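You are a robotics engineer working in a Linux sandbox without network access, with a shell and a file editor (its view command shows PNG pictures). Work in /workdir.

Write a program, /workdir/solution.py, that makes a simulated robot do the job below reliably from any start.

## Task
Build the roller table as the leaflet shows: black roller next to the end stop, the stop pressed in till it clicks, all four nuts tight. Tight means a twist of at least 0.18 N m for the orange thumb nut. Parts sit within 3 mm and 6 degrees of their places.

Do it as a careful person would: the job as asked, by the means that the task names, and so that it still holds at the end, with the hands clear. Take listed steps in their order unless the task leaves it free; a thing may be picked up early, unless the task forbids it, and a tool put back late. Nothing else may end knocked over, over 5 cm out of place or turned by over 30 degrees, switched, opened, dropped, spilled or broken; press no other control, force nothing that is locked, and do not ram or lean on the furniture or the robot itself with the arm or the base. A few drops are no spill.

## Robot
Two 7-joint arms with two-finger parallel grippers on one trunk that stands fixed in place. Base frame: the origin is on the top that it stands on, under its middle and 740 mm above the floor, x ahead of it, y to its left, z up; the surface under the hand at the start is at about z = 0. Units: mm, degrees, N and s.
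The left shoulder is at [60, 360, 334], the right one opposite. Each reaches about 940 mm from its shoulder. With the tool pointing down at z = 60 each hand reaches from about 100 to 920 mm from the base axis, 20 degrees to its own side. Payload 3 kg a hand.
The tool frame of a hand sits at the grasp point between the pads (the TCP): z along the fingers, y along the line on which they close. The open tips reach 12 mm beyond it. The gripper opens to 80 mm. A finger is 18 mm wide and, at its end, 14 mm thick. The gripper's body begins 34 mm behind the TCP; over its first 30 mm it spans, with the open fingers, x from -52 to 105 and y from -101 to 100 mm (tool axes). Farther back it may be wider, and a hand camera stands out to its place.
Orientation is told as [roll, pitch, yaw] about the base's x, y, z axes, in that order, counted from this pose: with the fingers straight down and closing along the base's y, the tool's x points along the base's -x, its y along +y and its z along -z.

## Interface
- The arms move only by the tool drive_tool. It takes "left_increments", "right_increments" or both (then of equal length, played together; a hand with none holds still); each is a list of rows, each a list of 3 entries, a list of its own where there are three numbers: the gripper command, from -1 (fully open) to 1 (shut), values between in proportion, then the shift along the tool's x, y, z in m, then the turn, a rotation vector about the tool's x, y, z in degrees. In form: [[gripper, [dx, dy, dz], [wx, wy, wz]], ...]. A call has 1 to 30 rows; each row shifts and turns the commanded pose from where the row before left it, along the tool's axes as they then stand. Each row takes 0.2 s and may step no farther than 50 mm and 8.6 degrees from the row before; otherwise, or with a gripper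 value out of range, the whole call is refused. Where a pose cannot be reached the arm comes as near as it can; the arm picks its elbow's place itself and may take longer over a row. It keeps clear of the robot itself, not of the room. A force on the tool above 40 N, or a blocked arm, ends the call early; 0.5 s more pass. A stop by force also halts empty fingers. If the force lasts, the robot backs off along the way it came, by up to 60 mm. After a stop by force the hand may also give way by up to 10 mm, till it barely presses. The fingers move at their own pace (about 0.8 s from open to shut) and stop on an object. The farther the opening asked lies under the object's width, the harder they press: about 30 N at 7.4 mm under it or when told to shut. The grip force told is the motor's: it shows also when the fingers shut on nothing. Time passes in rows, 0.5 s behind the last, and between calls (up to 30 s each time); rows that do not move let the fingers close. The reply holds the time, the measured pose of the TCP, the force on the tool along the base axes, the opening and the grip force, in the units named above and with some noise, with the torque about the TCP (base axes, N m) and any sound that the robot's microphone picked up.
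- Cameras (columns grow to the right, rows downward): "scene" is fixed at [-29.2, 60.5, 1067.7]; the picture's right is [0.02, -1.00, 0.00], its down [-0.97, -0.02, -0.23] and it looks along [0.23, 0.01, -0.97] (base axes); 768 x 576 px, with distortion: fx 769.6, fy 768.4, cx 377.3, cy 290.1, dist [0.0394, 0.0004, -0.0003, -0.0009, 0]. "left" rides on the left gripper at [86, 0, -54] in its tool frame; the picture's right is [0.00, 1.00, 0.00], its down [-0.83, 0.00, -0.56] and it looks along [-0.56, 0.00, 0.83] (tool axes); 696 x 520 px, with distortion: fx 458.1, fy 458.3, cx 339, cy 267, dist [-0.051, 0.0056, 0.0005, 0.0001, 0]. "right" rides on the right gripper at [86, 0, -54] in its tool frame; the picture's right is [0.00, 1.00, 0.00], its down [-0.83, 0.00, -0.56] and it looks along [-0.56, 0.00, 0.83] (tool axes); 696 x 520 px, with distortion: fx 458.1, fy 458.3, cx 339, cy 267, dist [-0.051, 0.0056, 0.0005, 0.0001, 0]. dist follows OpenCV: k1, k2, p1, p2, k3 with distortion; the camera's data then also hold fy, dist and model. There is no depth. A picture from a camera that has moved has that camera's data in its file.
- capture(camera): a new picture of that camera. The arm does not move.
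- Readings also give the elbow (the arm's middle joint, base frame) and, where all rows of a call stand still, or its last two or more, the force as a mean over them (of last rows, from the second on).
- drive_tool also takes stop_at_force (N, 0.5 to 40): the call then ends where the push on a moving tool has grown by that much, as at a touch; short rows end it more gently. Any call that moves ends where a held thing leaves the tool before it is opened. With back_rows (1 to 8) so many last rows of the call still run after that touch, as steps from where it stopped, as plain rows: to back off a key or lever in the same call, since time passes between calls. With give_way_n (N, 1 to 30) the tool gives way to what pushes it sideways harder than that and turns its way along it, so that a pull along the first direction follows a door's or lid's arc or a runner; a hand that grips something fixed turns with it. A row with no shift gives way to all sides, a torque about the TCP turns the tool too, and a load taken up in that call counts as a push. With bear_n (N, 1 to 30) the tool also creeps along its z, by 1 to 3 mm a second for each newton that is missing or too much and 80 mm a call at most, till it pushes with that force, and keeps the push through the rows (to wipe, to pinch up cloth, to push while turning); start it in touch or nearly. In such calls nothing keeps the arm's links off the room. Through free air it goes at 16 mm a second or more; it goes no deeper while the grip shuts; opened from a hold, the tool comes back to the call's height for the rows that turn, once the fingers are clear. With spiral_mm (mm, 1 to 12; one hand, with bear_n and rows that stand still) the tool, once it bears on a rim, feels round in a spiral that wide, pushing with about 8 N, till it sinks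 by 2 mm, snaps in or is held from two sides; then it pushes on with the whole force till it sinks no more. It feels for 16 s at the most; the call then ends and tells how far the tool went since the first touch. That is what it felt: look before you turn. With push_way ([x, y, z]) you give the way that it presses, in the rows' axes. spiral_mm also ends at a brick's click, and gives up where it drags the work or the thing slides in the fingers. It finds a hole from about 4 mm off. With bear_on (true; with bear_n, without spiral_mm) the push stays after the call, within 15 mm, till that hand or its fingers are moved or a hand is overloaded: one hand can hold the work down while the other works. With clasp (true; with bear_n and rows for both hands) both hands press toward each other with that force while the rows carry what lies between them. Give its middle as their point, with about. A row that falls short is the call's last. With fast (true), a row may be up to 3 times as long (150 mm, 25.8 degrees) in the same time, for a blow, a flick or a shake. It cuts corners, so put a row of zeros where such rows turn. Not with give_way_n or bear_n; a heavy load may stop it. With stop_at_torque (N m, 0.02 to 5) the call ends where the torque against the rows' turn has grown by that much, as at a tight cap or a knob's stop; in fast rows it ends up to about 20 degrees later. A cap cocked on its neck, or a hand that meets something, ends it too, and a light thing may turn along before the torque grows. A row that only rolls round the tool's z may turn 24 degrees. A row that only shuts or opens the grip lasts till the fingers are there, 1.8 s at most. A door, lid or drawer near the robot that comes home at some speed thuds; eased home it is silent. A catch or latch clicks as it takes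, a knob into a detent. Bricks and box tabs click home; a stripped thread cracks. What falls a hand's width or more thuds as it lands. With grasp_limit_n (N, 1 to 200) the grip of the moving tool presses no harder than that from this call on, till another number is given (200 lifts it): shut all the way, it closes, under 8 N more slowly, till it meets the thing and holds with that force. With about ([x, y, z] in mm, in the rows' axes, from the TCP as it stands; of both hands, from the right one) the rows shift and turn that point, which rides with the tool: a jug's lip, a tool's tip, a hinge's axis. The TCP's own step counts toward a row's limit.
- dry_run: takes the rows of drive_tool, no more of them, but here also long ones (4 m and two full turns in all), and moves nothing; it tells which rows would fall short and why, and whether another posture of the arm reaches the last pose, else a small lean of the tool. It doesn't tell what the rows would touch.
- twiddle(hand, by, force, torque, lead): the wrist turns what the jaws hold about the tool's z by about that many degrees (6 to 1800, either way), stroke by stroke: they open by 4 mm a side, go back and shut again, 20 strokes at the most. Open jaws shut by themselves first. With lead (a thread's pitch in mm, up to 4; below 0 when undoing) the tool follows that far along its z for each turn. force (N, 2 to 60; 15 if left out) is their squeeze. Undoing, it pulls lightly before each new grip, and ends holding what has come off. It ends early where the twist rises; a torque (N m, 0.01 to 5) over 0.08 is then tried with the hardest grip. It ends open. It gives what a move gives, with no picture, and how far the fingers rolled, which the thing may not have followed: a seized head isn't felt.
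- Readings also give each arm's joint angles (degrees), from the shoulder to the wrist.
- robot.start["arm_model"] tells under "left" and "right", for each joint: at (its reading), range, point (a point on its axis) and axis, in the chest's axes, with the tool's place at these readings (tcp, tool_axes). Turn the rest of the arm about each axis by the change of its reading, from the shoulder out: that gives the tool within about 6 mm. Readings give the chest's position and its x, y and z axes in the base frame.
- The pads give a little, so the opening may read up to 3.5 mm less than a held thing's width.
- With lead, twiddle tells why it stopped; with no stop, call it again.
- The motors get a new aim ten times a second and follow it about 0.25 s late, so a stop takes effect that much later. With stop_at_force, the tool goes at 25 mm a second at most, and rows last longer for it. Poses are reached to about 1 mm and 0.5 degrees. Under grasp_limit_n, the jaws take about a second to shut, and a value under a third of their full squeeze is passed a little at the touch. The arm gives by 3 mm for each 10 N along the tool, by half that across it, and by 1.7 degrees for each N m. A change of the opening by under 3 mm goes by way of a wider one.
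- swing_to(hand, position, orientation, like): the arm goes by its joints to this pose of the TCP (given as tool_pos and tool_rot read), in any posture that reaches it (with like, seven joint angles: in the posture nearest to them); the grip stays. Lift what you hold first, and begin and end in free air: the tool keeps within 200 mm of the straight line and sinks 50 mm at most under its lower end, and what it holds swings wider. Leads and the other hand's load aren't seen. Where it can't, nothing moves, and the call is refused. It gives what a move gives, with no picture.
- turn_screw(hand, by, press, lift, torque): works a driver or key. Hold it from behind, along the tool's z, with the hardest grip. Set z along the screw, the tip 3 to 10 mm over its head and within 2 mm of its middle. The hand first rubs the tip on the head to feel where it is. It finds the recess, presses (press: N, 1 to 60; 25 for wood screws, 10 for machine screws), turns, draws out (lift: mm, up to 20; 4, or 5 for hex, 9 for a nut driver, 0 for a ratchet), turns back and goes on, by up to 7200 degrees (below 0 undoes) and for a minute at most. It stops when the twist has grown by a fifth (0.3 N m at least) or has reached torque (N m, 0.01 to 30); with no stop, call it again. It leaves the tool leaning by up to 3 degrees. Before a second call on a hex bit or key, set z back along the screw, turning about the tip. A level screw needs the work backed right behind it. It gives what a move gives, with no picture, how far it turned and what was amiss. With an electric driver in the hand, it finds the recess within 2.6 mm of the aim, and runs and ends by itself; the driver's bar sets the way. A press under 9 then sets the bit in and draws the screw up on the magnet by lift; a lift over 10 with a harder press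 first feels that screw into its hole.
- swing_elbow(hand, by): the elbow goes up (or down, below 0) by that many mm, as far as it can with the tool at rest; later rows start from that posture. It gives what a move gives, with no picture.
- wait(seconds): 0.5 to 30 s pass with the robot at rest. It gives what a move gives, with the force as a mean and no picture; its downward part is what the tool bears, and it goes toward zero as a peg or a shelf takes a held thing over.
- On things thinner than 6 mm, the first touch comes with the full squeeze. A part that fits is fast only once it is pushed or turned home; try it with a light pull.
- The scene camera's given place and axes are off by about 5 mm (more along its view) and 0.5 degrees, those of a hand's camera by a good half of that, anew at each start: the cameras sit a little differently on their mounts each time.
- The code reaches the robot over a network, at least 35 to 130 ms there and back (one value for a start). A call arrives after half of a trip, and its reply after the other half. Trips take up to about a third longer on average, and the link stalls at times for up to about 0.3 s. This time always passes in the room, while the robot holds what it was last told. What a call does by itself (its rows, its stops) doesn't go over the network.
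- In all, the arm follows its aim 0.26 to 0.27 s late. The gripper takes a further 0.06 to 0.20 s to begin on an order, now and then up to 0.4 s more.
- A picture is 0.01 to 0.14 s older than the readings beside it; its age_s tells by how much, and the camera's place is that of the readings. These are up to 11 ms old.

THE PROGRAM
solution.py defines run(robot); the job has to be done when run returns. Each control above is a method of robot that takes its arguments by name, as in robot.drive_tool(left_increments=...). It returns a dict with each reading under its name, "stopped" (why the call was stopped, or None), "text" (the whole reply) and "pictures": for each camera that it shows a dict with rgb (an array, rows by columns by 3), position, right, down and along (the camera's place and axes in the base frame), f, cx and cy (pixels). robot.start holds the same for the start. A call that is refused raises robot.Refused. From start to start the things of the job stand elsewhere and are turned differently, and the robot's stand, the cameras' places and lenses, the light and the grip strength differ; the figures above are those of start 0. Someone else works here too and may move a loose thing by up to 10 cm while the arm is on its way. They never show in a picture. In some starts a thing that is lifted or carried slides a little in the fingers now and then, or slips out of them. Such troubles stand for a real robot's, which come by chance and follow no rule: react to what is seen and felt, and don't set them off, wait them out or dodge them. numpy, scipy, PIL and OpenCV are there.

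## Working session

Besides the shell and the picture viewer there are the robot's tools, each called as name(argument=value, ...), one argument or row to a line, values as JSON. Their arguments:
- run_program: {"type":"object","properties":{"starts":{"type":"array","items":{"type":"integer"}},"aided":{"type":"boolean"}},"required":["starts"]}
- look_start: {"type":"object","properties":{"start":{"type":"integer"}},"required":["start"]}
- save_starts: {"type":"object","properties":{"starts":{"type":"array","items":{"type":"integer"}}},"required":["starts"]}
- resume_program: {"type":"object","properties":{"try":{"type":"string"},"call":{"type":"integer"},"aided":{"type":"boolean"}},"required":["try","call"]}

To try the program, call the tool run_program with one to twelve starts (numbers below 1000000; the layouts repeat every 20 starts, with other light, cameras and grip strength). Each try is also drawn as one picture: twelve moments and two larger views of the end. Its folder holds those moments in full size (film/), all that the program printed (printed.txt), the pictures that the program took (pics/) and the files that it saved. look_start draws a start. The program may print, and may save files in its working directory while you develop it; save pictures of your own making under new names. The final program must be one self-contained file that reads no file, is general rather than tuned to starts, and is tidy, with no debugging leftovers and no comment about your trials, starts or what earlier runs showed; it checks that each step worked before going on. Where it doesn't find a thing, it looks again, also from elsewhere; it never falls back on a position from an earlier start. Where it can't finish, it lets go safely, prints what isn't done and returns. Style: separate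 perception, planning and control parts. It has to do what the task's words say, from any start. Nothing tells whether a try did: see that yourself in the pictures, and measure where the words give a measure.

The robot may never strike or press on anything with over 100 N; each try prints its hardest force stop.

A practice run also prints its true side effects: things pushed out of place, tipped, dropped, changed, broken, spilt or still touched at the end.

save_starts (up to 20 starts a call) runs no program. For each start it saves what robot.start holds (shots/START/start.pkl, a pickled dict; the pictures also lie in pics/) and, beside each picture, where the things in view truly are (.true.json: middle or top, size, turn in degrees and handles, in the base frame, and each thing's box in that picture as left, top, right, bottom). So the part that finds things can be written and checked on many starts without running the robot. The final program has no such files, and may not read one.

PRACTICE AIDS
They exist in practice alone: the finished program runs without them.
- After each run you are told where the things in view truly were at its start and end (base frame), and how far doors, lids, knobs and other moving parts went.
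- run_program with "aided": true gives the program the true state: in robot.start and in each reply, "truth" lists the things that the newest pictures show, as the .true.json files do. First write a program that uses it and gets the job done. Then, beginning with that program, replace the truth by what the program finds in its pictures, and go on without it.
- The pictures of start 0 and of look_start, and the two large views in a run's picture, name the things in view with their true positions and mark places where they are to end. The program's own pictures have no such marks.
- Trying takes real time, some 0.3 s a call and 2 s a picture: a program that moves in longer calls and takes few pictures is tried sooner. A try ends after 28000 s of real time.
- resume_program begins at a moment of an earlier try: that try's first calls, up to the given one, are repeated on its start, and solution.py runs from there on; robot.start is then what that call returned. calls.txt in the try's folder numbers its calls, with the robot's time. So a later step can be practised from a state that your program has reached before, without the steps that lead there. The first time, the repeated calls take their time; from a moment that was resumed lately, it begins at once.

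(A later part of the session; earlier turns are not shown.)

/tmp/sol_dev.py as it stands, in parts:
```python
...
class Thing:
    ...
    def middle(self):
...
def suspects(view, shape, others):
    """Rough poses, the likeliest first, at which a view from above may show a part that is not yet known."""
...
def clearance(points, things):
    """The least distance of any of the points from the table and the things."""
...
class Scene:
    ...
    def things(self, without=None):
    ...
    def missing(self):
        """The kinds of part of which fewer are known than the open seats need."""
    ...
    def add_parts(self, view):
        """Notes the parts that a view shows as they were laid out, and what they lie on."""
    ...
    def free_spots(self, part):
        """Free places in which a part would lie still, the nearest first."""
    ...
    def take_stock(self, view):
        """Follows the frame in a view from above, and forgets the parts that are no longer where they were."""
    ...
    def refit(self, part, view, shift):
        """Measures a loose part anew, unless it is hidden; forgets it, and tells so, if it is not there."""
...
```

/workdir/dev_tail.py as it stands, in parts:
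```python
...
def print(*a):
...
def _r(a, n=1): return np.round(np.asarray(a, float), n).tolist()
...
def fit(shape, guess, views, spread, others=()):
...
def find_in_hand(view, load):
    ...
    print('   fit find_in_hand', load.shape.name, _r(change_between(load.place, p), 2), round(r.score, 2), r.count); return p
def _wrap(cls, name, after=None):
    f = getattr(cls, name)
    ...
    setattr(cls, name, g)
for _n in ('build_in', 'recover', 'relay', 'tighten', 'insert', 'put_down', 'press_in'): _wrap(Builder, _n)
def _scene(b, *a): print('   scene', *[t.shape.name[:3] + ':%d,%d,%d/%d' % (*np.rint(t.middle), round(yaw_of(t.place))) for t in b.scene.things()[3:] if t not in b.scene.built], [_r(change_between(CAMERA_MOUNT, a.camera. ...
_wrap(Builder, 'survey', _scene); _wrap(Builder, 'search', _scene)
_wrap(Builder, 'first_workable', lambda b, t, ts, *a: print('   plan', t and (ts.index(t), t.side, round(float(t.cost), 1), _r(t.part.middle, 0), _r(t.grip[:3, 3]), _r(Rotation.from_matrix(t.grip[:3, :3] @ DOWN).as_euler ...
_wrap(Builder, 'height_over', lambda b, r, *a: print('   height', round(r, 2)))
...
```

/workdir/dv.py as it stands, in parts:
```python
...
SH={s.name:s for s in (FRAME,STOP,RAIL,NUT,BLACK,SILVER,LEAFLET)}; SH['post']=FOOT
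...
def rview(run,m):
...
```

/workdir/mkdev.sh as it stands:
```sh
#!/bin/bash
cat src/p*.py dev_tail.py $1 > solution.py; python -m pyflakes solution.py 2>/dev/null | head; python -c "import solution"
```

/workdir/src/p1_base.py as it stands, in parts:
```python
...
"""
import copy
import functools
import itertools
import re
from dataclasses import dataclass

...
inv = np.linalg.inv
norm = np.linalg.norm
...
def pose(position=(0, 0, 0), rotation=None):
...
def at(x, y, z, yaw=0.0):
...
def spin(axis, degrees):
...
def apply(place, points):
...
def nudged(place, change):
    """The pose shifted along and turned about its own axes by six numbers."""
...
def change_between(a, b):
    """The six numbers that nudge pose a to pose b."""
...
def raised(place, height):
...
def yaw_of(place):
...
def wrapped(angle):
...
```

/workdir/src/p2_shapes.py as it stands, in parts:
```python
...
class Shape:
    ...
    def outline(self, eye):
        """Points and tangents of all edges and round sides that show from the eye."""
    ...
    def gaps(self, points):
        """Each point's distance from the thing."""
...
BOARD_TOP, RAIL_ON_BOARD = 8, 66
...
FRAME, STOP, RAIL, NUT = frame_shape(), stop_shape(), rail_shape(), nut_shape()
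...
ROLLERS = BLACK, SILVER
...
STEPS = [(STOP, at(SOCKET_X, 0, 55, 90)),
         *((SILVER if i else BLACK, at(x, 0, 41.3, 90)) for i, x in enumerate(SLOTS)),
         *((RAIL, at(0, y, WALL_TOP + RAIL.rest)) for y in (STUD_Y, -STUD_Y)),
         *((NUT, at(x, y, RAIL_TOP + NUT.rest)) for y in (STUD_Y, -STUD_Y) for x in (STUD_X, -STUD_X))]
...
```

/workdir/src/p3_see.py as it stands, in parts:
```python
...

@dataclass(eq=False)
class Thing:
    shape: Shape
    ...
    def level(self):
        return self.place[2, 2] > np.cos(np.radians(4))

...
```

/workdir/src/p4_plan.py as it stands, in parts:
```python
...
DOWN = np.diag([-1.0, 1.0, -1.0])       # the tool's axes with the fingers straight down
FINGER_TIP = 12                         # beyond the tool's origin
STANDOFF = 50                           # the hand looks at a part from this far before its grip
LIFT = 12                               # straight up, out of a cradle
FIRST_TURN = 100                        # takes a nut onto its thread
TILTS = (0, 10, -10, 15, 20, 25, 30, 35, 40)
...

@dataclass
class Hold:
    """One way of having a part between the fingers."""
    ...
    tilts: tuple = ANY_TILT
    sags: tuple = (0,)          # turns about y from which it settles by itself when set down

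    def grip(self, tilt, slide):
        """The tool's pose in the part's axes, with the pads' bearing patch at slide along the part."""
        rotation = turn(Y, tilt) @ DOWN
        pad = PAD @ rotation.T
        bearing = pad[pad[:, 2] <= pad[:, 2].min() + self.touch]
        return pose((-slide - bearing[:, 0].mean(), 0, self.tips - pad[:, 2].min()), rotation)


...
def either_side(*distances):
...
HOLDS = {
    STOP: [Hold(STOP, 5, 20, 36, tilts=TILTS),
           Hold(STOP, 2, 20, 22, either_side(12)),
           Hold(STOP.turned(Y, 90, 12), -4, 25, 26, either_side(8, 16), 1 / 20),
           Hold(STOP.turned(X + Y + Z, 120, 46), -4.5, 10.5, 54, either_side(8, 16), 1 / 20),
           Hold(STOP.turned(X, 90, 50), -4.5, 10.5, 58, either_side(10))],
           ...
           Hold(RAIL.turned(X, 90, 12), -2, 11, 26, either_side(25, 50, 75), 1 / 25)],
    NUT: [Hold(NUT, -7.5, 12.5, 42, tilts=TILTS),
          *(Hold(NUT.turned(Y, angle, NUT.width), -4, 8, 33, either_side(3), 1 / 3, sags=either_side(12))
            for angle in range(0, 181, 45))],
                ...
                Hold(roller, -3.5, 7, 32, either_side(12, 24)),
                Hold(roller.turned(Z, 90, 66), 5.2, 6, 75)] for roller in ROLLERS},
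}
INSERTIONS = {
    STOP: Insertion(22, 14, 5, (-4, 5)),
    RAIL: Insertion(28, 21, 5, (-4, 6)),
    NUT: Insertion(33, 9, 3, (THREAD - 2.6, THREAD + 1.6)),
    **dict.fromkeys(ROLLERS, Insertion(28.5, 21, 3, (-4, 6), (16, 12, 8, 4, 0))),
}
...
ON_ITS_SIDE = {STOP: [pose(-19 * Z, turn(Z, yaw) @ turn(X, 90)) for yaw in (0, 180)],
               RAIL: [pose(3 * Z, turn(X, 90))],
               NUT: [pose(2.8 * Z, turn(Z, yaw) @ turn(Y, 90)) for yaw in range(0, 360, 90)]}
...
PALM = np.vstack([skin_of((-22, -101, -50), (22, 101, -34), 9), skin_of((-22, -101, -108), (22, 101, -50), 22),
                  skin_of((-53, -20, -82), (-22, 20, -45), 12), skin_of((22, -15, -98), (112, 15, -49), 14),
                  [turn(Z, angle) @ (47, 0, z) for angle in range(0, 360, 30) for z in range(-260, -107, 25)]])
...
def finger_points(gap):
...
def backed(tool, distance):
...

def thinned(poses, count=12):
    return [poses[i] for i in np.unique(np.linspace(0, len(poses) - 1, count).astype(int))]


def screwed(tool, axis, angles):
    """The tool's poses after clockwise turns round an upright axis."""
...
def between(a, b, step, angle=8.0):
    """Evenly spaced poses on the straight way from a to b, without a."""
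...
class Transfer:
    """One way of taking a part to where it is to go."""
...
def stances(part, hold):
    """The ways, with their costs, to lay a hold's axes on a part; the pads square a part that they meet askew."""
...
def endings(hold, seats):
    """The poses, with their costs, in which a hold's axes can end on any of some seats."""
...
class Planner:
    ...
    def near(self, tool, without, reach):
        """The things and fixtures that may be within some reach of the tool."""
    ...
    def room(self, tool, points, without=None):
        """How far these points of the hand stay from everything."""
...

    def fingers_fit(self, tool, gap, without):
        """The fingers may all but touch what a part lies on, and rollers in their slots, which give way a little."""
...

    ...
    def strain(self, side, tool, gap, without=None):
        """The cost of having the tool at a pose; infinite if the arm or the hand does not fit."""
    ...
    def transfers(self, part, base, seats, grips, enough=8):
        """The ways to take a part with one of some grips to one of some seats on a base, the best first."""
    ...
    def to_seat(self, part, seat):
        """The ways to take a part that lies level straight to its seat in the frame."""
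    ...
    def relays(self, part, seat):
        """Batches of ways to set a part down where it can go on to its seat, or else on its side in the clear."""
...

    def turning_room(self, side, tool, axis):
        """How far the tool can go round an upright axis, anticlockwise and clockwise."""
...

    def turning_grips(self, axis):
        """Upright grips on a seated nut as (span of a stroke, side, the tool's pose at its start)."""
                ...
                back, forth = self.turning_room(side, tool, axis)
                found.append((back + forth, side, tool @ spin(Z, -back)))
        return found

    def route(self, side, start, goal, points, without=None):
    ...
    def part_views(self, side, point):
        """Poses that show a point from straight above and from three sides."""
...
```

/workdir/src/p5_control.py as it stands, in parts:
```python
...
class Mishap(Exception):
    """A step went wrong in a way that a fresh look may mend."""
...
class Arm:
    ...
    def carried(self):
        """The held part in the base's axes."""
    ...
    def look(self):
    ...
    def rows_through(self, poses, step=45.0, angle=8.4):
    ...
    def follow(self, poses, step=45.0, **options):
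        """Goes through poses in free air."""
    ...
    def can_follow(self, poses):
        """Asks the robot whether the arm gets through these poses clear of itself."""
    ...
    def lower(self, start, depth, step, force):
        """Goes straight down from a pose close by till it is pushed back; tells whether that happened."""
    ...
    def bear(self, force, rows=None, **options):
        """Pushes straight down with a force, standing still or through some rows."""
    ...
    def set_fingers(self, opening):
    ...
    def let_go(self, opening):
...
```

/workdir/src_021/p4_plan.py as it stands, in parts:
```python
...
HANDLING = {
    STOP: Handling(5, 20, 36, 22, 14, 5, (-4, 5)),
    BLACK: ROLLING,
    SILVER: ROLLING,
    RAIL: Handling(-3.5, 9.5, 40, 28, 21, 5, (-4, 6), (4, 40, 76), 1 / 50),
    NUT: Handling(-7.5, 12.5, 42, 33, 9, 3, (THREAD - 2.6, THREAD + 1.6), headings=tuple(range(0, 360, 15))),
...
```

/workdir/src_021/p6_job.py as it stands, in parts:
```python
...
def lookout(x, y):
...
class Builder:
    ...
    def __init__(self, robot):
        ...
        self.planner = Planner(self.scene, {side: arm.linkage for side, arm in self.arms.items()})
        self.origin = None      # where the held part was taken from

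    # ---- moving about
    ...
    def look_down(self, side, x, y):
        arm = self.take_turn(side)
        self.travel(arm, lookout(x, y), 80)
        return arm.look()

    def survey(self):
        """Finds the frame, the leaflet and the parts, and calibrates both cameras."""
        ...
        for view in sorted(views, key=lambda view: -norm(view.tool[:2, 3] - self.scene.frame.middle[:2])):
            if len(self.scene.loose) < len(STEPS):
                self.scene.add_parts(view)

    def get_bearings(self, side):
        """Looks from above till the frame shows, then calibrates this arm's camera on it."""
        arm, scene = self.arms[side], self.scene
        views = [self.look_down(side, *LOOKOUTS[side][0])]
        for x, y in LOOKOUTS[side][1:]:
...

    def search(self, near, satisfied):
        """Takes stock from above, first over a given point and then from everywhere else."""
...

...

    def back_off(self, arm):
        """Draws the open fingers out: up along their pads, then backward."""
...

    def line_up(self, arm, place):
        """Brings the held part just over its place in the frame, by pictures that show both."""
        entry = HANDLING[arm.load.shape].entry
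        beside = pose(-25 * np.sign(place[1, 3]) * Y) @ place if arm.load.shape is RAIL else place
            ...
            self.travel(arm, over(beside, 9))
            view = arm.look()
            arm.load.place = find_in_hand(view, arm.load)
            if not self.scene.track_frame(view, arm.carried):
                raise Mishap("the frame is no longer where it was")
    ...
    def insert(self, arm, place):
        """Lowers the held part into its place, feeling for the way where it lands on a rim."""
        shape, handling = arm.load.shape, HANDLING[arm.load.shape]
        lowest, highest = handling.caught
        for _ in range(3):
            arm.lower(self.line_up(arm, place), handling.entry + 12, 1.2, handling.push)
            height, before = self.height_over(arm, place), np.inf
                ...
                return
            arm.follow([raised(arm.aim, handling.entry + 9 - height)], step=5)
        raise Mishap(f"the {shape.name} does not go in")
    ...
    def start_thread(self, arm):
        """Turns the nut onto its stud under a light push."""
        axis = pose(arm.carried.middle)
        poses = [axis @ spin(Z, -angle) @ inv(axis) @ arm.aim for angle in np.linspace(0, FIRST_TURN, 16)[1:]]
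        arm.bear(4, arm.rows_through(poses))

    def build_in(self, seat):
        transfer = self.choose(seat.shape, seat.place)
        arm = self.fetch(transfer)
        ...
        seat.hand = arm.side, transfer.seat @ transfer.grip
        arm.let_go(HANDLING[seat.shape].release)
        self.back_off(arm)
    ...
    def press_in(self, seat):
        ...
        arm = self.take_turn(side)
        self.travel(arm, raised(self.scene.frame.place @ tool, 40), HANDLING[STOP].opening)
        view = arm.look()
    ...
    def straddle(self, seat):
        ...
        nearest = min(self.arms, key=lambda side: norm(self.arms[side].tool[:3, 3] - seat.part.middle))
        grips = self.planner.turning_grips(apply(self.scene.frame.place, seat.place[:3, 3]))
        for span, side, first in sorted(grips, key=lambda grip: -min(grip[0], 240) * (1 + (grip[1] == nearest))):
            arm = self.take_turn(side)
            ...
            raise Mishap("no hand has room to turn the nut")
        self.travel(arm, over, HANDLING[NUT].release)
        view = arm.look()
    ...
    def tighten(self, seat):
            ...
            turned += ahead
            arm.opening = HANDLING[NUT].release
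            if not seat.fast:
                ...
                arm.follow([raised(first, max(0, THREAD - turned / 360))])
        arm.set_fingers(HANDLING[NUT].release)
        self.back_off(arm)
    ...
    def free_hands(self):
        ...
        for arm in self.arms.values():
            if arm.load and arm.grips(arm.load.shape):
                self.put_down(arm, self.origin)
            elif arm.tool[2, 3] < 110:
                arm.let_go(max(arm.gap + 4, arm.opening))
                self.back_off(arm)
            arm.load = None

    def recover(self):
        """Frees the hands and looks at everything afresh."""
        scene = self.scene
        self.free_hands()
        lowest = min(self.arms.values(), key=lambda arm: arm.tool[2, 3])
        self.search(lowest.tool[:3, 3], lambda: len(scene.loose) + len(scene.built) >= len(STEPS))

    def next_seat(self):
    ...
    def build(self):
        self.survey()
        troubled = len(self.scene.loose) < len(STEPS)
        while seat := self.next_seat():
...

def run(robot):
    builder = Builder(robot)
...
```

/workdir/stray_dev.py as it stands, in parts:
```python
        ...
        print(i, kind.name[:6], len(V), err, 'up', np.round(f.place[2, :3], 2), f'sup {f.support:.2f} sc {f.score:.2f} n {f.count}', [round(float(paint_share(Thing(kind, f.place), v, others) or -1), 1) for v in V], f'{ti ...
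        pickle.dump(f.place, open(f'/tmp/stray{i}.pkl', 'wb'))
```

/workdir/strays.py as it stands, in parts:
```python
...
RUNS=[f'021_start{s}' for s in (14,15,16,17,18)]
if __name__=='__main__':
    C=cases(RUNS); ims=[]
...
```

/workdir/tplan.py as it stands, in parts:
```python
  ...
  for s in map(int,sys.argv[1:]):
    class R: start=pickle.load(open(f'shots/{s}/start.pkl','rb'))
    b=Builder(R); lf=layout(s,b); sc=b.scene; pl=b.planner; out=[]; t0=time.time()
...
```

```bash
cd /workdir && python - <<'E'
from sub import *
P='src/p6_job.py'
sub(P,
('''        self.origin = None      # where the held part was taken from
''','''        self.transfer = None    # the one under way
'''),
('''            if len(self.scene.loose) < len(STEPS):
                self.scene.add_parts(view)
''','''            self.scene.add_parts(view)
        for side, places in LOOKOUTS.items():
            for place in places[2:]:
                if self.scene.missing():
                    self.scene.add_parts(self.look_down(side, *place))
'''))
between(P,'    def search(self','    def back_off(','''    def search(self, near):
        """Takes stock from above, first over a given point, and looks closely wherever a missing part may lie."""
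        scene = self.scene
        for side in sorted(LOOKOUTS, key=lambda side: norm(self.arms[side].tool[:2, 3] - near[:2])):
            for place in sorted(LOOKOUTS[side], key=lambda place: norm(place - near[:2] - (80, 0))):
                view = self.look_down(side, *place)
                scene.take_stock(view)
                for shape in scene.missing():
                    for seed in suspects(view, shape, scene.things()):
                        if shape in scene.missing():
                            self.inspect(Thing(shape, seed), view.place[:3, 3])
                if not scene.missing():
                    return

    def inspect(self, guess, eye):
        """Looks from several sides at a part that lies along the sight from an eye to a guess, and notes how it lies."""
        sights = {side: self.planner.part_views(side, guess.middle) for side in self.arms}
        side = max(sights, key=lambda side: len(sights[side]) - norm(self.arms[side].tool[:3, 3] - guess.middle) / 500)
        arm, views = self.take_turn(side), []
        self.scene.loose.append(guess)
        for tool in sights[side]:
            with contextlib.suppress(Mishap):
                self.travel(arm, tool, 80)
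                views.append(arm.look())
        self.scene.loose.remove(guess)
        part = find_stray(guess.shape, guess.place, eye, views, self.scene.things()) if len(views) > 1 else None
        self.scene.loose += [part] if part else []

    # ---- planning a step

    def first_workable(self, transfers, base):
        """The first of these transfers that has clear ways and that the robot agrees to."""
        for transfer in transfers[:12]:
            part, side, hold, grasp = transfer.part, transfer.side, transfer.hold, transfer.grasp
            arm, home = self.take_turn(side), base @ transfer.seat @ transfer.grip
            self.ease_posture(arm)
            load = np.vstack([PALM, finger_points(hold.shape.width), Thing(hold.shape, inv(transfer.grip)).points])
            there = self.planner.route(side, arm.tool, backed(grasp, STANDOFF), arm.outline(hold.opening))
            back = self.planner.route(side, raised(grasp, LIFT), raised(home, INSERTIONS[part.shape].entry + 9), load, part)
            threading = part.shape is NUT and base is self.scene.frame.place
            last = screwed(home, (base @ transfer.seat)[:3, 3], np.linspace(0, FIRST_TURN, 4) if threading else [0])
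            if there and back and arm.can_follow([*thinned(there), grasp, *thinned(back), *last]):
                return transfer
        return None

    def choose(self, seat):
        """A transfer of a loose part to its seat; first sets parts down anew till one can go.  Fallen parts go first."""
        for _ in range(5):
            frame = self.scene.frame.place
            parts = sorted(self.scene.parts(seat.shape), key=lambda part: norm(part.middle - (frame @ seat.place)[:3, 3]))
            for astray in (True, False):
                group = [part for part in parts if part.astray == astray]
                for part in group:
                    transfer = self.first_workable(self.planner.to_seat(part, seat.place), frame)
                    if transfer:
                        return transfer
                if any(self.relay(part, seat.place) for part in group):
                    break
            else:
                break
        raise Mishap(f"no {seat.shape.name} can be reached")

    # ---- handling a part

    def relay(self, part, seat):
        """Sets a part down where it can be taken up better; tells whether there was such a place."""
        ways = (self.first_workable(transfers, np.eye(4)) for transfers in self.planner.relays(part, seat))
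        transfer = next(filter(None, ways), None)
        if transfer is None:
            return False
        arm = self.fetch(transfer)
        laid = self.put_down(arm, transfer.seat)
        if laid.shape is RAIL and abs(laid.place[2, 2]) < 0.5:
            self.topple(arm, laid)
        self.back_off(arm)
        if part.astray:
            self.inspect(laid, laid.middle + Z)
        else:
            self.scene.loose.append(laid)
        return True

    def fetch(self, transfer):
        """Takes up the part; returns the arm that holds it."""
        arm, part, hold = self.arms[transfer.side], transfer.part, transfer.hold
        self.travel(arm, backed(transfer.grasp, STANDOFF), hold.opening)
        if not self.scene.refit(part, arm.look(), 6):
            raise Mishap(f"the {part.shape.name} is no longer where it was")
        self.scene.loose.remove(part)
        grasp = transfer.grasp
        arm.follow([backed(grasp, 25), *between(backed(grasp, 12), grasp, 3)], step=5, stop_at_force=6)
        arm.set_fingers(0)
        if arm.grips(hold.shape):
            slid = change_between(inv(transfer.grip), inv(arm.tool) @ part.place @ transfer.stance)
            arm.load, self.transfer = Thing(hold.shape, nudged(inv(transfer.grip), slid * ALONG_PADS)), transfer
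            arm.follow([raised(arm.aim, LIFT)], step=6)
        if not arm.grips(hold.shape):
            arm.let_go(hold.opening)
            raise Mishap(f"the fingers have no good hold on the {part.shape.name}")
        return arm

    def put_down(self, arm, place):
        """Lays the held part down gently and lets it go; returns it as it then lies."""
        self.travel(arm, raised(place, 2 * LIFT) @ inv(arm.load.place))
        seen = find_in_hand(arm.look(), arm.load)
        if self.planner.room(place @ inv(seen), PALM) > 2:
            arm.load.place = seen
        start = raised(place, 6) @ inv(arm.load.place)
        arm.follow([start])
        arm.lower(start, 6 + BOARD_TOP + 3, 1.5, 3)
        shape, place = arm.load.shape, pose((*arm.carried.middle[:2], place[2, 3]), place[:3, :3])
        arm.let_go(self.transfer.hold.opening)
        return Thing(shape.kind, place @ inv(shape.lean))

    def topple(self, arm, rail):
        """Tips a rail that stands on its side between the open fingers over toward the robot, with a rising push."""
        way = -np.sign(arm.aim[0, 1]) * arm.aim[:3, 1]
        arm.follow([pose(across * way + up * Z) @ arm.aim for across, up in ((5.5, 3), (22, 12), (27, 12))], step=2)
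        rail.place = at(*(rail.middle + 15 * way - 3 * Z), yaw_of(rail.place))

''')
sub(P,
('entry = HANDLING[arm.load.shape].entry','entry = INSERTIONS[arm.load.shape].entry'),
('''            view = arm.look()
            arm.load.place = find_in_hand(view, arm.load)
''','''            if not arm.grips(arm.load.shape):
                raise Mishap(f"the {arm.load.shape.name} is askew in the fingers")
            view = arm.look()
            arm.load.place = find_in_hand(view, arm.load)
'''),
('''        shape, handling = arm.load.shape, HANDLING[arm.load.shape]
        lowest, highest = handling.caught
''','''        shape, insertion = arm.load.shape, INSERTIONS[arm.load.shape]
        lowest, highest = insertion.caught
'''),
('handling.entry + 12, 1.2, handling.push','insertion.entry + 12, 1.2, insertion.push'),
('handling.entry + 9 - height','insertion.entry + 9 - height'),
('''        axis = pose(arm.carried.middle)
        poses = [axis @ spin(Z, -angle) @ inv(axis) @ arm.aim for angle in np.linspace(0, FIRST_TURN, 16)[1:]]
        arm.bear(4, arm.rows_through(poses))
''','''        arm.bear(4, arm.rows_through(screwed(arm.aim, arm.carried.middle, np.linspace(0, FIRST_TURN, 16)[1:])))
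'''),
('self.choose(seat.shape, seat.place)','self.choose(seat)'),
('HANDLING[seat.shape].release','INSERTIONS[seat.shape].release'),
('HANDLING[STOP].opening','HOLDS[STOP][0].opening'),
('''        grips = self.planner.turning_grips(apply(self.scene.frame.place, seat.place[:3, 3]))
''','''        axis = apply(self.scene.frame.place, seat.place[:3, 3])
        grips = self.planner.turning_grips(axis)
'''),
('''            arm = self.take_turn(side)
            over = raised(first, 40)
            if span >= 30 and self.planner.route(side, arm.tool, over, arm.outline(HANDLING[NUT].opening)):
                break
''','''            arm, over = self.take_turn(side), raised(first, 40)
            self.ease_posture(arm)
            route = self.planner.route(side, arm.tool, over, arm.outline(HOLDS[NUT][0].opening))
            if route and arm.can_follow([*thinned(route), *screwed(first, axis, np.linspace(0, span, 12))]):
                break
'''),
('self.travel(arm, over, HANDLING[NUT].release)','self.travel(arm, over, INSERTIONS[NUT].release)'),
('arm.opening = HANDLING[NUT].release','arm.opening = INSERTIONS[NUT].release'),
('arm.set_fingers(HANDLING[NUT].release)','arm.set_fingers(INSERTIONS[NUT].release)'),
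('''            if arm.load and arm.grips(arm.load.shape):
                self.put_down(arm, self.origin)
            elif arm.tool[2, 3] < 110:
                arm.let_go(max(arm.gap + 4, arm.opening))
                self.back_off(arm)
            arm.load = None
''','''            if arm.load:
                self.put_down(arm, self.transfer.part.place @ self.transfer.stance)
            elif arm.tool[2, 3] < 110:
                arm.set_fingers(min(80, max(arm.gap + 4, arm.opening)))
            if arm.tool[2, 3] < 110:
                self.back_off(arm)
'''),
('''        scene = self.scene
        self.free_hands()
        lowest = min(self.arms.values(), key=lambda arm: arm.tool[2, 3])
        self.search(lowest.tool[:3, 3], lambda: len(scene.loose) + len(scene.built) >= len(STEPS))
''','''        self.free_hands()
        self.search(min(self.arms.values(), key=lambda arm: arm.tool[2, 3]).tool[:3, 3])
'''),
('troubled = len(self.scene.loose) < len(STEPS)','troubled = bool(self.scene.missing())'),
)
between(P,'def thinned(','def run(robot)','')
sub('src/p1_base.py',('import copy\n','import contextlib\nimport copy\n'))
sub('src/p4_plan.py',
('''FIRST_TURN = 100 ''','''ALONG_PADS = (1, 0, 1, 0, 1, 0)         # the ways in which a part can lie off its planned place between the pads
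FIRST_TURN = 100 '''),
('''                found.append((back + forth, side, tool @ spin(Z, -back)))
        return found
''','''                span, first = back + forth, tool @ spin(Z, -back)
                found += [(span, side, first), *((span / 2, side, first @ spin(Z, k * span / 4)) for k in range(3))]
        return [grip for grip in found if grip[0] >= 30]
'''))
sub('dev_tail.py',
("for _n in ('build_in', 'recover', 'relay', 'tighten', 'insert', 'put_down', 'press_in')","for _n in ('build_in', 'recover', 'relay', 'tighten', 'insert', 'put_down', 'press_in', 'inspect', 'topple')"),
("round(np.degrees(np.arccos(min(1, t.seat[2, 2]))))), len(ts)))","round(np.degrees(np.arccos(min(1, t.seat[2, 2])))), HOLDS[t.part.shape].index(t.hold), _r(Rotation.from_matrix(t.grasp[:3, :3] @ DOWN).as_euler('xyz', degrees=True), 0)), len(ts)))"),
("def _wrap(cls","""_fs = find_stray
def find_stray(shape, seed, *a):
    p = _fs(shape, seed, *a); print('   stray', shape.name, _r(seed[:3, 3], 0), '->', p and (_r(p.middle), _r(p.place[2, :3], 2), round(yaw_of(p.place))), len(a[1])); return p
def _wrap(cls"""))
sub('src/p4_plan.py',('@dataclass\nclass Hold','@dataclass(eq=False)\nclass Hold'))
E
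./mkdev.sh
cat > tstray.py <<'E'
"""offline: plan the recovery of each recorded stray on its own"""
from tplan import *
from strays import cases, RUNS
def scene_for(s):
    class R: start=pickle.load(open(f'shots/{s}/start.pkl','rb'))
    b=Builder(R); layout(s,b); sc=b.scene; parts=sc.loose; sc.loose=[]
    sol_dev.find_parts=lambda v,shape,o:[p for p in parts if p.shape is shape]
    sc.add_parts(None); return b
def workable(b,trs,base):
    pl=b.planner
    for k,tr in enumerate(trs[:12]):
        part,side,h,grasp=tr.part,tr.side,tr.hold,tr.grasp; home=base@tr.seat@tr.grip
        load=np.vstack([PALM,finger_points(h.shape.width),Thing(h.shape,inv(tr.grip)).points])
        if pl.route(side,lookout(*PARKS[side]),backed(grasp,STANDOFF),np.vstack([PALM,finger_points(h.opening)])) and pl.route(side,raised(grasp,LIFT),raised(home,INSERTIONS[part.shape].entry+9),load,part):
            e=lambda T:np.round(Rotation.from_matrix(T[:3,:3]@DOWN).as_euler('xyz',degrees=True)).astype(int).tolist()
            tr.text=f"{side[0]} h{HOLDS[part.shape].index(h)} c{tr.cost:.1f} {e(grasp)}>{e(home)[:2]}@{np.round(home[:2,3]).astype(int).tolist()}"+f' #{k}'*bool(k); return tr
def solve(b,part,seat):
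    sc,pl,out=b.scene,b.planner,[]
    for _ in range(5):
        tr=workable(b,pl.to_seat(part,seat.place),sc.frame.place)
        if tr: return out+['DIRECT '+tr.text],tr
        tr=next(filter(None,(workable(b,t,np.eye(4)) for t in pl.relays(part,seat.place))),None)
        if not tr: return out+['FAIL'],None
        out.append(tr.text); P=tr.seat@inv(tr.hold.shape.lean); sh=part.shape
        if sh is RAIL: P=at(P[0,3]-15*(abs(P[2,2])<.5),P[1,3],P[2,3]-3*(abs(P[2,2])<.5),yaw_of(P))
        if sh is NUT: P=at(*P[:3,3]) if P[2,2]>.7 else at(*P[:3,3],np.degrees(np.arctan2(P[1,2],P[0,2])))@spin(Y,90)
        part.place=max((P@l for l in sh.likes),key=lambda p:p[2,2]-abs(p[2,1]))
    return out+['LOOP'],None
def advance(b,kind,n=0):
    """build everything before the n-th seat of that kind; returns that seat, with one part of the kind taken away"""
    sc=b.scene; seat=[s for s in sc.seats if s.shape is kind][n]
    for s in sc.seats:
        sc.loose.remove(min(sc.parts(s.shape),key=lambda p:norm(p.middle-(sc.frame.place@s.place)[:3,3])))
        if s is seat: return seat
        s.part=Thing(s.shape,sc.frame.place@s.place); s.fast=True
if __name__=='__main__':
    C=cases(RUNS)
    for i in [int(a) for a in sys.argv[2:]] or range(int(sys.argv[1]),len(C),2):
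        c=C[i]; kind=SH[c['name']]; b=scene_for(int(c['run'][-2:])); t0=time.time(); seat=advance(b,kind)
        b.scene.frame.place=rview(c['run'],c['over']).frame.place
        P=pickle.load(open(f'/tmp/stray{i}.pkl','rb')); turns=kind.likes if kind.round is None else [spin(kind.round,a) for a in range(360)]
        part=Thing(kind,max((P@t for t in turns),key=lambda p:p[2,2]-abs(p[2,1])),True)
        if kind is NUT and clearance(part.middle[None],[b.scene.frame])<40 or kind is RAIL and part.middle[2]>30 or clearance(part.points,b.scene.things())<-3: print(i,'skip'); continue
        b.scene.loose.append(part); up=np.round(part.place[2,:3],2)
        print(i,kind.name[:6],up,' | '.join(solve(b,part,seat)[0]),f'{time.time()-t0:.0f}s',flush=True)
E
export OMP_NUM_THREADS=1; python -c "import dv"; (timeout 560 python tstray.py 0 > /tmp/s0.txt 2>&1 & sleep 3; timeout 560 python tstray.py 1 > /tmp/s1.txt 2>&1; wait); sort -n /tmp/s0.txt /tmp/s1.txt | grep -v skip | sed 's/, /,/g'
```

```text
0 end st [0.   1.   0.01] FAIL 9s
1 black  [-0.61 -0.    0.79] l h0 c1.6 [-11,-28,165]>[0,10]@[229,-136] | DIRECT r h0 c3.9 [0,10,0]>[-12,10]@[284,49] 6s
2 silver [-0. -0.  1.] l h2 c7.3 [-12,-12,-86]>[0,-12]@[230,-75] | DIRECT l h0 c0.4 [0,0,0]>[-16,0]@[281,89] 5s
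8 end st [-0. -0.  1.] FAIL 7s
9 black  [-0.07 -0.    1.  ] l h2 c8.2 [21,11,-81]>[0,12]@[230,-137] | DIRECT r h0 c3.9 [0,10,0]>[-12,10]@[259,46] 8s
10 silver [-0.01  0.    1.  ] FAIL 7s
11 silver [-0.01 -0.    1.  ] FAIL 7s
12 silver [ 0. -0.  1.] FAIL 6s
14 rail [-0.04 -0.14  0.99] l h0 c1.6 [-8,3,-77]>[0,0]@[420,445] | DIRECT l h0 c1.0 [0,10,-96]>[0,10]@[299,149] 2s
18 end st [0. 1. 0.] r h4 c2.3 [0,0,8]>[0,0]@[394,-96] | r h3 c4.8 [0,-24,90]>[0,66]@[404,-106] | DIRECT l h0 c0.1 [0,0,0]>[0,0]@[282,1] 10s
19 black  [ 0.07 -0.    1.  ] l h2 c4.0 [4,12,-94]>[0,12]@[230,-137] | DIRECT r h0 c3.9 [0,-10,180]>[12,-10]@[288,44] 7s
20 silver [0. 0. 1.] FAIL 7s
21 silver [-0.15 -0.    0.99] l h2 c1.1 [-9,0,-89]>[0,0]@[230,-76] | DIRECT r h0 c2.1 [0,15,180]>[8,15]@[291,83] 7s
23 rail [-0.    1.    0.02] l h2 c0.8 [-1,0,-115]>[0,0]@[329,-176] | DIRECT r h0 c1.0 [0,10,90]>[0,10]@[342,133] 42s
27 end st [0.01 1.   0.  ] r h3 c5.2 [-1,0,-9]>[0,0]@[396,-96] | l h3 c0.9 [0,0,0]>[0,0]@[396,-96] | l h3 c0.9 [0,0,0]>[0,0]@[396,-96] | l h3 c0.9 [0,0,0]>[0,0]@[396,-96] | l h3 c0.9 [0,0,0]>[0,0]@[396,-96] | LOOP 48s
28 black  [-0.01  0.    1.  ] l h2 c6.0 [13,23,-21]>[0,24]@[230,-136] | DIRECT r h0 c4.0 [0,-10,180]>[12,-10]@[261,49] 6s
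29 silver [-0.01  0.01  1.  ] l h2 c5.6 [-13,-11,-99]>[0,-12]@[230,-135] | DIRECT r h0 c2.5 [0,15,0]>[-8,15]@[267,88] 6s
30 silver [ 0.07 -0.    1.  ] l h2 c2.8 [4,24,-94]>[0,24]@[230,-76] | DIRECT r h0 c4.5 [0,15,180]>[8,15]@[243,92] 13s
31 rail [0.   0.02 1.  ] FAIL 6s
34 end st [0. 1. 0.] FAIL 9s
36 silver [0. 0. 1.] FAIL 5s
38 rail [ 0.   -0.01  1.  ] l h1 c4.9 [1,12,49]>[0,12]@[423,394] | DIRECT l h0 c1.0 [0,10,-87]>[0,10]@[320,157] 5s
39 rail [0.   0.02 1.  ] DIRECT l h0 c3.3 [-1,20,90]>[0,20]@[318,79] 0s
```

```bash
cd /workdir && cat > why.py <<'E'
from tstray import *
from collections import Counter
def why(b,part):
    pl=b.planner
    for hi,hold in enumerate(HOLDS[part.shape]):
        cnt=Counter(); best=(-99,)
        for (c,st),tilt,slide in itertools.product(stances(part,hold),hold.tilts,hold.slides):
            tool=part.place@st@hold.grip(tilt,slide); m=[]
            for gap in (hold.opening,hold.shape.width+3):
                F=apply(tool,finger_points(gap)); m+=[(F[:,2].min()+.7,'table')]+[(t.shape.gaps(apply(inv(t.place),F)).min()+.7*(t in b.scene.fixtures),t.shape.name) for t in pl.near(tool,part,80)]
            m=min(m); r=pl.room(tool,PALM,part); best=max(best,(round(min(m[0]-1,r-3.5),1),m[1],round(m[0],1),round(r,1),tilt,slide,round(c,1)))
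            if m[0]<1: cnt[m[1]]+=1
            elif r<3.5: cnt['palm']+=1
            elif all(pl.strain(s,tool,hold.opening,part)==np.inf for s in PARKS): cnt['ik']+=1
            elif all(pl.strain(s,backed(tool,50),hold.opening,part)==np.inf for s in PARKS): cnt['standoff']+=1
            else: cnt['OK']+=1
        if cnt: print('    h',hi,dict(cnt),best)
if __name__=='__main__':
    C=cases(RUNS)
    for i in map(int,sys.argv[1:]):
        c=C[i]; kind=SH[c['name']]; b=scene_for(int(c['run'][-2:])); seat=advance(b,kind)
        b.scene.frame.place=rview(c['run'],c['over']).frame.place
        P=pickle.load(open(f'/tmp/stray{i}.pkl','rb')); turns=kind.likes if kind.round is None else [spin(kind.round,a) for a in range(360)]
        part=Thing(kind,max((P@t for t in turns),key=lambda p:p[2,2]-abs(p[2,1])),True); b.scene.loose.append(part)
        L=inv(b.scene.frame.place)@part.place; print(i,kind.name,np.round(L[:3,3]),round(yaw_of(L))); why(b,part)
E
python why.py 0 34 8 10 11 12 20 36 31
```

```text
0 end stop [91.  2. 20.] -115
    h 3 {'frame': 550} (np.float64(-8.5), 'frame', np.float64(-7.5), np.float64(1.0), 0, 8, np.float64(0.0))
    h 4 {'frame': 330} (np.float64(-4.3), 'frame', np.float64(-3.3), np.float64(6.1), 0, 10, np.float64(0.0))
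34 end stop [88.  8. 20.] 92
    h 3 {'frame': 550} (np.float64(-8.1), 'frame', np.float64(-7.1), np.float64(6.7), 12, -16, np.float64(0.0))
    h 4 {'frame': 330} (np.float64(-2.9), 'frame', np.float64(-1.9), np.float64(0.9), 12, -10, np.float64(0.0))
8 end stop [175. -21.  25.] 89
    h 0 {'frame': 72, 'silver roller': 18} (np.float64(-4.0), 'silver roller', np.float64(-3.0), np.float64(-0.2), 40, 0, np.float64(4.6))
    h 1 {'frame': 314, 'silver roller': 16} (np.float64(-1.4), 'frame', np.float64(0.9), np.float64(2.1), 40, -12, np.float64(4.6))
10 silver roller [-168.  -34.   12.] -91
    h 0 {'frame': 134, 'board': 80, 'silver roller': 53, 'table': 237} (np.float64(-0.8), 'board', np.float64(0.2), np.float64(13.8), 15, -22, np.float64(0.0))
    h 1 {'frame': 221, 'board': 155, 'palm': 40, 'OK': 15, 'silver roller': 65, 'standoff': 1, 'table': 273} (np.float64(2.0), 'table', np.float64(3.0), np.float64(9.4), 12, -24, np.float64(0.8))
    h 2 {'palm': 65, 'silver roller': 1, 'table': 44} (np.float64(-1.2), 'board', np.float64(2.9), np.float64(2.3), 12, 0, np.float64(2.3))
11 silver roller [-94.  13.  27.] -162
    h 0 {'frame': 504} (np.float64(-7.2), 'frame', np.float64(-6.2), np.float64(-3.7), 10, -17, np.float64(1.6))
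    h 1 {'frame': 770} (np.float64(-3.6), 'frame', np.float64(-2.2), np.float64(-0.1), 12, 24, np.float64(0.8))
    h 2 {'frame': 89, 'OK': 2, 'palm': 19} (np.float64(0.3), 'frame', np.float64(1.3), np.float64(7.5), 24, 0, np.float64(2.4))
12 silver roller [-147.  -35.   12.] 89
    h 0 {'frame': 333, 'table': 171} (np.float64(-2.7), 'frame', np.float64(-1.7), np.float64(2.7), 10, -22, np.float64(0.8))
    h 1 {'frame': 561, 'table': 209} (np.float64(-1.9), 'frame', np.float64(-0.9), np.float64(2.8), 12, -12, np.float64(0.8))
    h 2 {'palm': 56, 'ik': 1, 'frame': 14, 'OK': 1, 'table': 38} (np.float64(0.3), 'frame', np.float64(4.5), np.float64(3.8), 12, 0, np.float64(2.3))
20 silver roller [-24.   3.  26.] -33
    h 0 {'frame': 504} (np.float64(-3.0), 'frame', np.float64(-2.0), np.float64(14.7), 10, -10, np.float64(0.0))
    h 1 {'frame': 764, 'palm': 6} (np.float64(-0.1), 'frame', np.float64(0.9), np.float64(15.4), 12, -12, np.float64(0.0))
    h 2 {'frame': 110} (np.float64(-1.2), 'frame', np.float64(-0.2), np.float64(5.6), -24, 0, np.float64(0.0))
36 silver roller [27.  4. 27.] -140
    h 0 {'frame': 492, 'black roller': 12} (np.float64(-2.8), 'frame', np.float64(-1.5), np.float64(0.7), -10, -10, np.float64(0.0))
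    h 1 {'frame': 737, 'OK': 1, 'ik': 1, 'palm': 12, 'black roller': 19} (np.float64(0.1), 'frame', np.float64(1.1), np.float64(4.9), 12, 0, np.float64(0.0))
    h 2 {'frame': 109, 'black roller': 1} (np.float64(-3.6), 'frame', np.float64(-2.6), np.float64(3.6), -24, 0, np.float64(0.0))
31 rail [184. 120.   6.] 10
    h 0 {'rail': 88, 'palm': 18, 'table': 164} (np.float64(-4.4), 'rail', np.float64(-3.4), np.float64(6.7), 15, 76, np.float64(2.3))
    h 1 {'board': 115, 'palm': 66, 'rail': 62, 'table': 527} (np.float64(-2.2), 'table', np.float64(-1.2), np.float64(29.3), 0, 75, np.float64(2.3))
```

```bash
cd /workdir && python - <<'E'
from sub import *
P='src/p4_plan.py'
between(P,'    def fingers_fit(','    def turning_room(','''    def pinch(self, tool, gap, without):
        """By how much the fingers come too near to something, and how far they stay from the nearest thing.

        They may all but touch what a part lies on, and the rollers in their slots, which give way a little.
        """
        fingers = apply(tool, finger_points(gap))
        harmless = *self.scene.fixtures, *(part for part in self.scene.built if part.shape in ROLLERS)
        things = self.near(tool, without, 80)
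        gaps = np.array([fingers[:, 2].min(), *(t.shape.gaps(apply(inv(t.place), fingers)).min() for t in things)])
        return max(0, *([0.3, *(0.3 if thing in harmless else 2 for thing in things)] - gaps)), gaps.min()

    def strain(self, side, tool, gap, without=None, graze=False):
        """The cost of having the tool at a pose; infinite if the arm or the hand does not fit."""
        if tool[2, 2] > -0.35:
            return np.inf
        too_near, nearest = self.pinch(tool, gap, without)
        room = self.room(tool, PALM, without) if not too_near or graze and nearest > -1 else 0
        joints = self.linkages[side].solve(tool) if room > 3.5 else None
        slack = self.linkages[side].slack(joints)
        if slack < 1.5:
            return np.inf
        return 3 * too_near + max(0, 7 - slack) / 2 + max(0, 12 - room) / 2 + max(0, 1 - abs(joints[5]) / 10)

    def cost_of(self, side, stages, part, graze=False):
        """The worst strain among some poses of the tool, each with its gap."""
        worst = 0.0
        for tool, gap in stages:
            worst = max(worst, self.strain(side, tool, gap, part, graze))
            if worst == np.inf:
                break
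        return worst

    def grasps(self, part, holds, graze=False):
        """The ways to take up a part, roughly the easiest first, as (least cost, side, hold, grip, takes).

        A take is a stance in which the hand fits, as (cost, stance, the tool's yaw).
        """
        sides = [side for side, linkage in self.linkages.items() if part.middle[1] * np.sign(linkage.shoulder[1]) > -120]
        ways = {hold: stances(part, hold) for hold in holds}
        grips = [(hold.cost + abs(tilt) / 12 + abs(slide) * hold.off_middle, hold, hold.grip(tilt, slide))
                 for hold in holds if ways[hold] for tilt, slide in itertools.product(hold.tilts, hold.slides)]
        for (least, hold, grip), side in itertools.product(sorted(grips, key=lambda entry: entry[0]), sides):
            takes, shut = [], hold.shape.width
            for cost, stance in ways[hold]:
                tool = part.place @ stance @ grip
                stages = [(tool, hold.opening), (raised(tool, LIFT), shut), (backed(tool, STANDOFF), hold.opening)]
                cost += self.cost_of(side, stages + [(tool, shut)] * part.astray, part, graze)
                takes += [(cost, stance, yaw_of(tool))] if cost < np.inf else []
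            if takes:
                yield least, side, hold, grip, takes

    def puts(self, side, part, hold, grip, base, seats):
        """The endings in which a hand can put a part on a base with a grip, as (cost, ending, the tool's yaw)."""
        for cost, ending in endings(hold, seats):
            tool, shut = base @ ending @ grip, hold.shape.width - 1
            stages = [(tool, shut), (raised(tool, INSERTIONS[part.shape].entry + 9), shut)]
            if base is TABLE:
                stages += [(tool, hold.opening)]
            elif part.shape is NUT:
                stages += [(t, shut) for t in screwed(tool, (base @ ending)[:3, 3], range(20, FIRST_TURN + 1, 20))]
            cost += self.cost_of(side, stages, part)
            if cost < np.inf:
                yield cost, ending, yaw_of(tool)

    def transfers(self, part, grasps, base, seats):
        """The ways to take a part by one of some grasps to one of some seats on a base, the best first."""
        found = []
        for least, side, hold, grip, takes in grasps:
            if sum(transfer.cost < least + 2 * part.astray for transfer in found) > 8:
                break
            for put_cost, ending, put_yaw in self.puts(side, part, hold, grip, base, seats):
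                cost, stance = min(((least + put_cost + cost + abs(wrapped(put_yaw - yaw)) / 120, stance)
                                    for cost, stance, yaw in takes), key=lambda entry: entry[0])
                found.append(Transfer(cost, side, part, hold, stance, grip, ending))
        return sorted(found, key=lambda transfer: transfer.cost)

    def to_seat(self, part, seat):
        """The ways to take a part that lies level straight to its seat in the frame."""
        leans = INSERTIONS[part.shape].leans
        seats = [((leans[0] - lean) / 10, seat @ spin(X, -lean)) for lean in leans]
        return self.transfers(part, self.grasps(part, HOLDS[part.shape][:part.level]), self.scene.frame.place, seats)

    def relays(self, part, seat):
        """Batches of ways to set a part down: where it can go on to its seat, or else on its side in the clear."""
        shape, spots, good = part.shape, self.scene.free_spots(part), []
        holds = HOLDS[shape] + [hold.tight() for hold in HOLDS[shape][1:]] if part.astray else HOLDS[shape][:2]
        grasps = list(self.grasps(part, holds, part.astray))
        for spot in spots if grasps else ():
            onward = self.to_seat(Thing(shape, spot), seat)[:1] if len(good) < 4 else []
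            good += [(transfer.cost + norm(spot[:3, 3] - part.middle) / 100, spot) for transfer in onward]
        good.sort(key=lambda entry: entry[0])
        for entry in good:
            yield self.transfers(part, grasps, TABLE, [entry])
        for (_, spot), lying in itertools.product(good * part.astray, ON_ITS_SIDE.get(shape, ())):
            transfers = self.transfers(part, grasps, TABLE, [(0, spot @ lying)])
            if transfers and (shape is RAIL or self.can_right(part, spot @ lying, good)):
                yield transfers

    def can_right(self, part, place, spots):
        """Tells whether a part, if it lay at another place, could be set down right in one of some spots."""
        before, part.place = part.place, place
        righted = any(next(self.puts(side, part, hold, grip, TABLE, spots), None)
                      for _, side, hold, grip, _ in self.grasps(part, HOLDS[part.shape]))
        part.place = before
        return righted

''')
sub(P,
('''    sags: tuple = (0,)          # turns about y from which it settles by itself when set down
''','''    sags: tuple = (0,)          # turns about y from which it settles by itself when set down
    cost: float = 0.0

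    def tight(self):
        """The same hold for where there is hardly room for the fingers."""
        return replace(self, tips=self.tips + 1.5, touch=self.touch - 1.5, opening=self.shape.width + 4, cost=2.5)
'''),
('NUT: [Hold(NUT, -7.5, 12.5, 42, tilts=TILTS),','NUT: [Hold(NUT, -7.5, 12.5, 42, tilts=(0,)),\n          Hold(NUT, -7.5, 12.5, 42, tilts=TILTS[1:]),'),
('''either_side(3), 1 / 3, sags=either_side(12))''','''either_side(3), 1 / 3, sags=either_side(12), cost=1)'''),
('''FINGER_TIP = 12 ''','''TABLE = np.eye(4)
FINGER_TIP = 12 '''),
('5.2, 6, 75)]','5.2, 6, 75, cost=1)]'))
sub('src/p1_base.py',('import dataclass','import dataclass, replace'))
sub('src/p6_job.py',('self.first_workable(transfers, np.eye(4))','self.first_workable(transfers, TABLE)'),('base is self.scene.frame.place','base is not TABLE'))
sub('tstray.py',('workable(b,t,np.eye(4))','workable(b,t,TABLE)'),('h{HOLDS[part.shape].index(h)}','h{hname(h)}'),('def workable(','def hname(h): return next(f"{i}"+"t"*(x is not h) for i,x in enumerate(HOLDS[h.shape.kind]) if x is h or h.cost==2.5 and x.shape is h.shape and x.tips+1.5==h.tips)\ndef workable('),
("        b.scene.loose.append(part); up=","        b.scene.loose=[p for p in b.scene.loose if norm(p.middle-part.middle)>100 or i not in (8,31,10,12)]\n        b.scene.loose.append(part); up="))
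sub('dev_tail.py',("HOLDS[t.part.shape].index(t.hold)","(t.hold.shape.width, t.hold.tips)"))
E
export OMP_NUM_THREADS=1; python -c "import dv"; (timeout 560 python tstray.py 0 > /tmp/s0.txt 2>&1 & sleep 3; timeout 560 python tstray.py 1 > /tmp/s1.txt 2>&1; wait); sort -n /tmp/s0.txt /tmp/s1.txt | grep -v skip | sed 's/, /,/g'
```

```text
                                                  ~~~~~~~~~~~~~~~~~^^^^^^^^^^^^^
                                                  ~~~~~~~~~~~~~~~~~^^^^^^^^^^^^^
                                        ~~~~~^^^^^^^^^^^^^
                                        ~~~~~^^^^^^^^^^^^^
                  ~~~~~~~~~~^^^^^^^^^^^^^^^^^
                  ~~~~~~~~~~^^^^^^^^^^^^^^^^^
    print(i,kind.name[:6],up,' | '.join(solve(b,part,seat)[0]),f'{time.time()-t0:.0f}s',flush=True)
    print(i,kind.name[:6],up,' | '.join(solve(b,part,seat)[0]),f'{time.time()-t0:.0f}s',flush=True)
    return self.transfers(part,self.grasps(part,HOLDS[part.shape][:part.level]),self.scene.frame.place,seats)
    return self.transfers(part,self.grasps(part,HOLDS[part.shape][:part.level]),self.scene.frame.place,seats)
    tr=workable(b,pl.to_seat(part,seat.place),sc.frame.place)
    tr=workable(b,pl.to_seat(part,seat.place),sc.frame.place)
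  File "/tmp/sol_dev.py",line 1238,in to_seat
  File "/tmp/sol_dev.py",line 1238,in to_seat
  File "/workdir/tstray.py",line 21,in solve
  File "/workdir/tstray.py",line 21,in solve
  File "/workdir/tstray.py",line 47,in <module>
  File "/workdir/tstray.py",line 47,in <module>
Traceback (most recent call last):
Traceback (most recent call last):
TypeError: slice indices must be integers or None or have an __index__ method
TypeError: slice indices must be integers or None or have an __index__ method
```

```bash
cd /workdir && sed -i 's/return self.place\[2, 2\] > np.cos(np.radians(4))/return bool(self.place[2, 2] > np.cos(np.radians(4)))/' src/p3_see.py && python - <<'E'
from sub import *
sub('src/p4_plan.py',('''        return self.transfers(part, self.grasps(part, HOLDS[part.shape][:part.level]), self.scene.frame.place, seats)
''','''        grasps = self.grasps(part, HOLDS[part.shape][:1]) if part.level else ()
        return self.transfers(part, grasps, self.scene.frame.place, seats)
'''))
E
export OMP_NUM_THREADS=1; python -c "import dv"; (timeout 560 python tstray.py 0 > /tmp/s0.txt 2>&1 & sleep 3; timeout 560 python tstray.py 1 > /tmp/s1.txt 2>&1; wait); sort -n /tmp/s0.txt /tmp/s1.txt | grep -v skip | sed 's/, /,/g'
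```

```text
0 end st [0.   1.   0.01] FAIL 2s
1 black  [-0.61 -0.    0.79] l h0 c8.7 [-11,-28,165]>[0,10]@[229,-136] | DIRECT r h0 c3.9 [0,10,0]>[-12,10]@[284,49] 9s
2 silver [-0. -0.  1.] l h2 c11.9 [-12,-12,-86]>[0,-12]@[230,-75] | DIRECT l h0 c0.4 [0,0,0]>[-16,0]@[281,89] 5s
8 end st [-0. -0.  1.] l h1t c6.9 [12,0,1]>[0,0]@[404,-96] | DIRECT l h0 c0.0 [0,0,0]>[0,0]@[260,2] 5s
9 black  [-0.07 -0.    1.  ] l h2t c13.2 [8,12,-84]>[0,12]@[230,-136] | DIRECT r h0 c3.9 [0,10,0]>[-12,10]@[259,46] 10s
10 silver [-0.01  0.    1.  ] l h1 c13.1 [0,40,1]>[0,40]@[232,-136] | DIRECT r h0 c2.4 [0,15,0]>[-8,15]@[258,85] 10s
11 silver [-0.01 -0.    1.  ] l h2t c19.7 [-15,31,12]>[0,32]@[230,-136] | DIRECT r h0 c2.4 [0,15,0]>[-8,15]@[258,85] 9s
12 silver [ 0. -0.  1.] l h1t c21.7 [-14,31,-6]>[0,32]@[254,-136] | DIRECT r h0 c2.4 [0,15,0]>[-8,15]@[258,85] 9s
14 rail [-0.04 -0.14  0.99] l h1 c3.3 [-8,3,-77]>[0,0]@[420,441] | DIRECT l h0 c1.0 [0,10,-96]>[0,10]@[299,149] 11s
18 end st [0. 1. 0.] r h4 c2.1 [0,0,8]>[0,0]@[394,-96] | r h3 c4.5 [0,-24,90]>[0,66]@[404,-106] | DIRECT l h0 c0.1 [0,0,0]>[0,0]@[282,1] 10s
19 black  [ 0.07 -0.    1.  ] l h2 c9.6 [4,12,-94]>[0,12]@[230,-137] | DIRECT r h0 c3.9 [0,-10,180]>[12,-10]@[288,44] 10s
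20 silver [0. 0. 1.] l h1t c10.0 [0,12,-130]>[0,12]@[217,-76] | DIRECT r h0 c2.1 [0,15,180]>[8,15]@[291,83] 8s
21 silver [-0.15 -0.    0.99] l h2 c7.9 [-9,0,-89]>[0,0]@[230,-76] | DIRECT r h0 c2.1 [0,15,180]>[8,15]@[291,83] 17s
23 rail [-0.    1.    0.02] l h2 c0.3 [-1,0,-115]>[0,0]@[404,-176] | DIRECT r h0 c0.9 [0,0,90]>[0,0]@[342,132] 21s
27 end st [0.01 1.   0.  ] r h3t c8.1 [-1,0,-9]>[0,0]@[404,-112] | r h3 c4.6 [0,-24,90]>[0,66]@[404,-106] | DIRECT l h0 c0.1 [0,0,0]>[0,0]@[253,6] 12s
28 black  [-0.01  0.    1.  ] l h2 c14.4 [13,23,-21]>[0,24]@[230,-136] | DIRECT r h0 c4.0 [0,-10,180]>[12,-10]@[261,49] 6s
29 silver [-0.01  0.01  1.  ] l h2 c13.0 [-13,-11,-99]>[0,-12]@[230,-135] | DIRECT r h0 c2.5 [0,15,0]>[-8,15]@[267,88] 9s
30 silver [ 0.07 -0.    1.  ] l h2 c11.1 [4,24,-94]>[0,24]@[230,-76] | DIRECT r h0 c5.2 [0,15,180]>[4,15]@[243,92] 20s
31 rail [0.   0.02 1.  ] l h1t c11.3 [-11,0,-89]>[0,0]@[404,-251] | DIRECT r h0 c0.8 [0,0,90]>[0,0]@[318,136] 8s
34 end st [0. 1. 0.] FAIL 2s
36 silver [0. 0. 1.] FAIL 2s
38 rail [ 0.   -0.01  1.  ] l h1 c13.0 [1,32,49]>[0,32]@[423,394] | DIRECT l h0 c1.0 [0,10,-87]>[0,10]@[320,157] 12s
39 rail [0.   0.02 1.  ] DIRECT l h0 c3.3 [-1,20,90]>[0,20]@[318,79] 1s
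```

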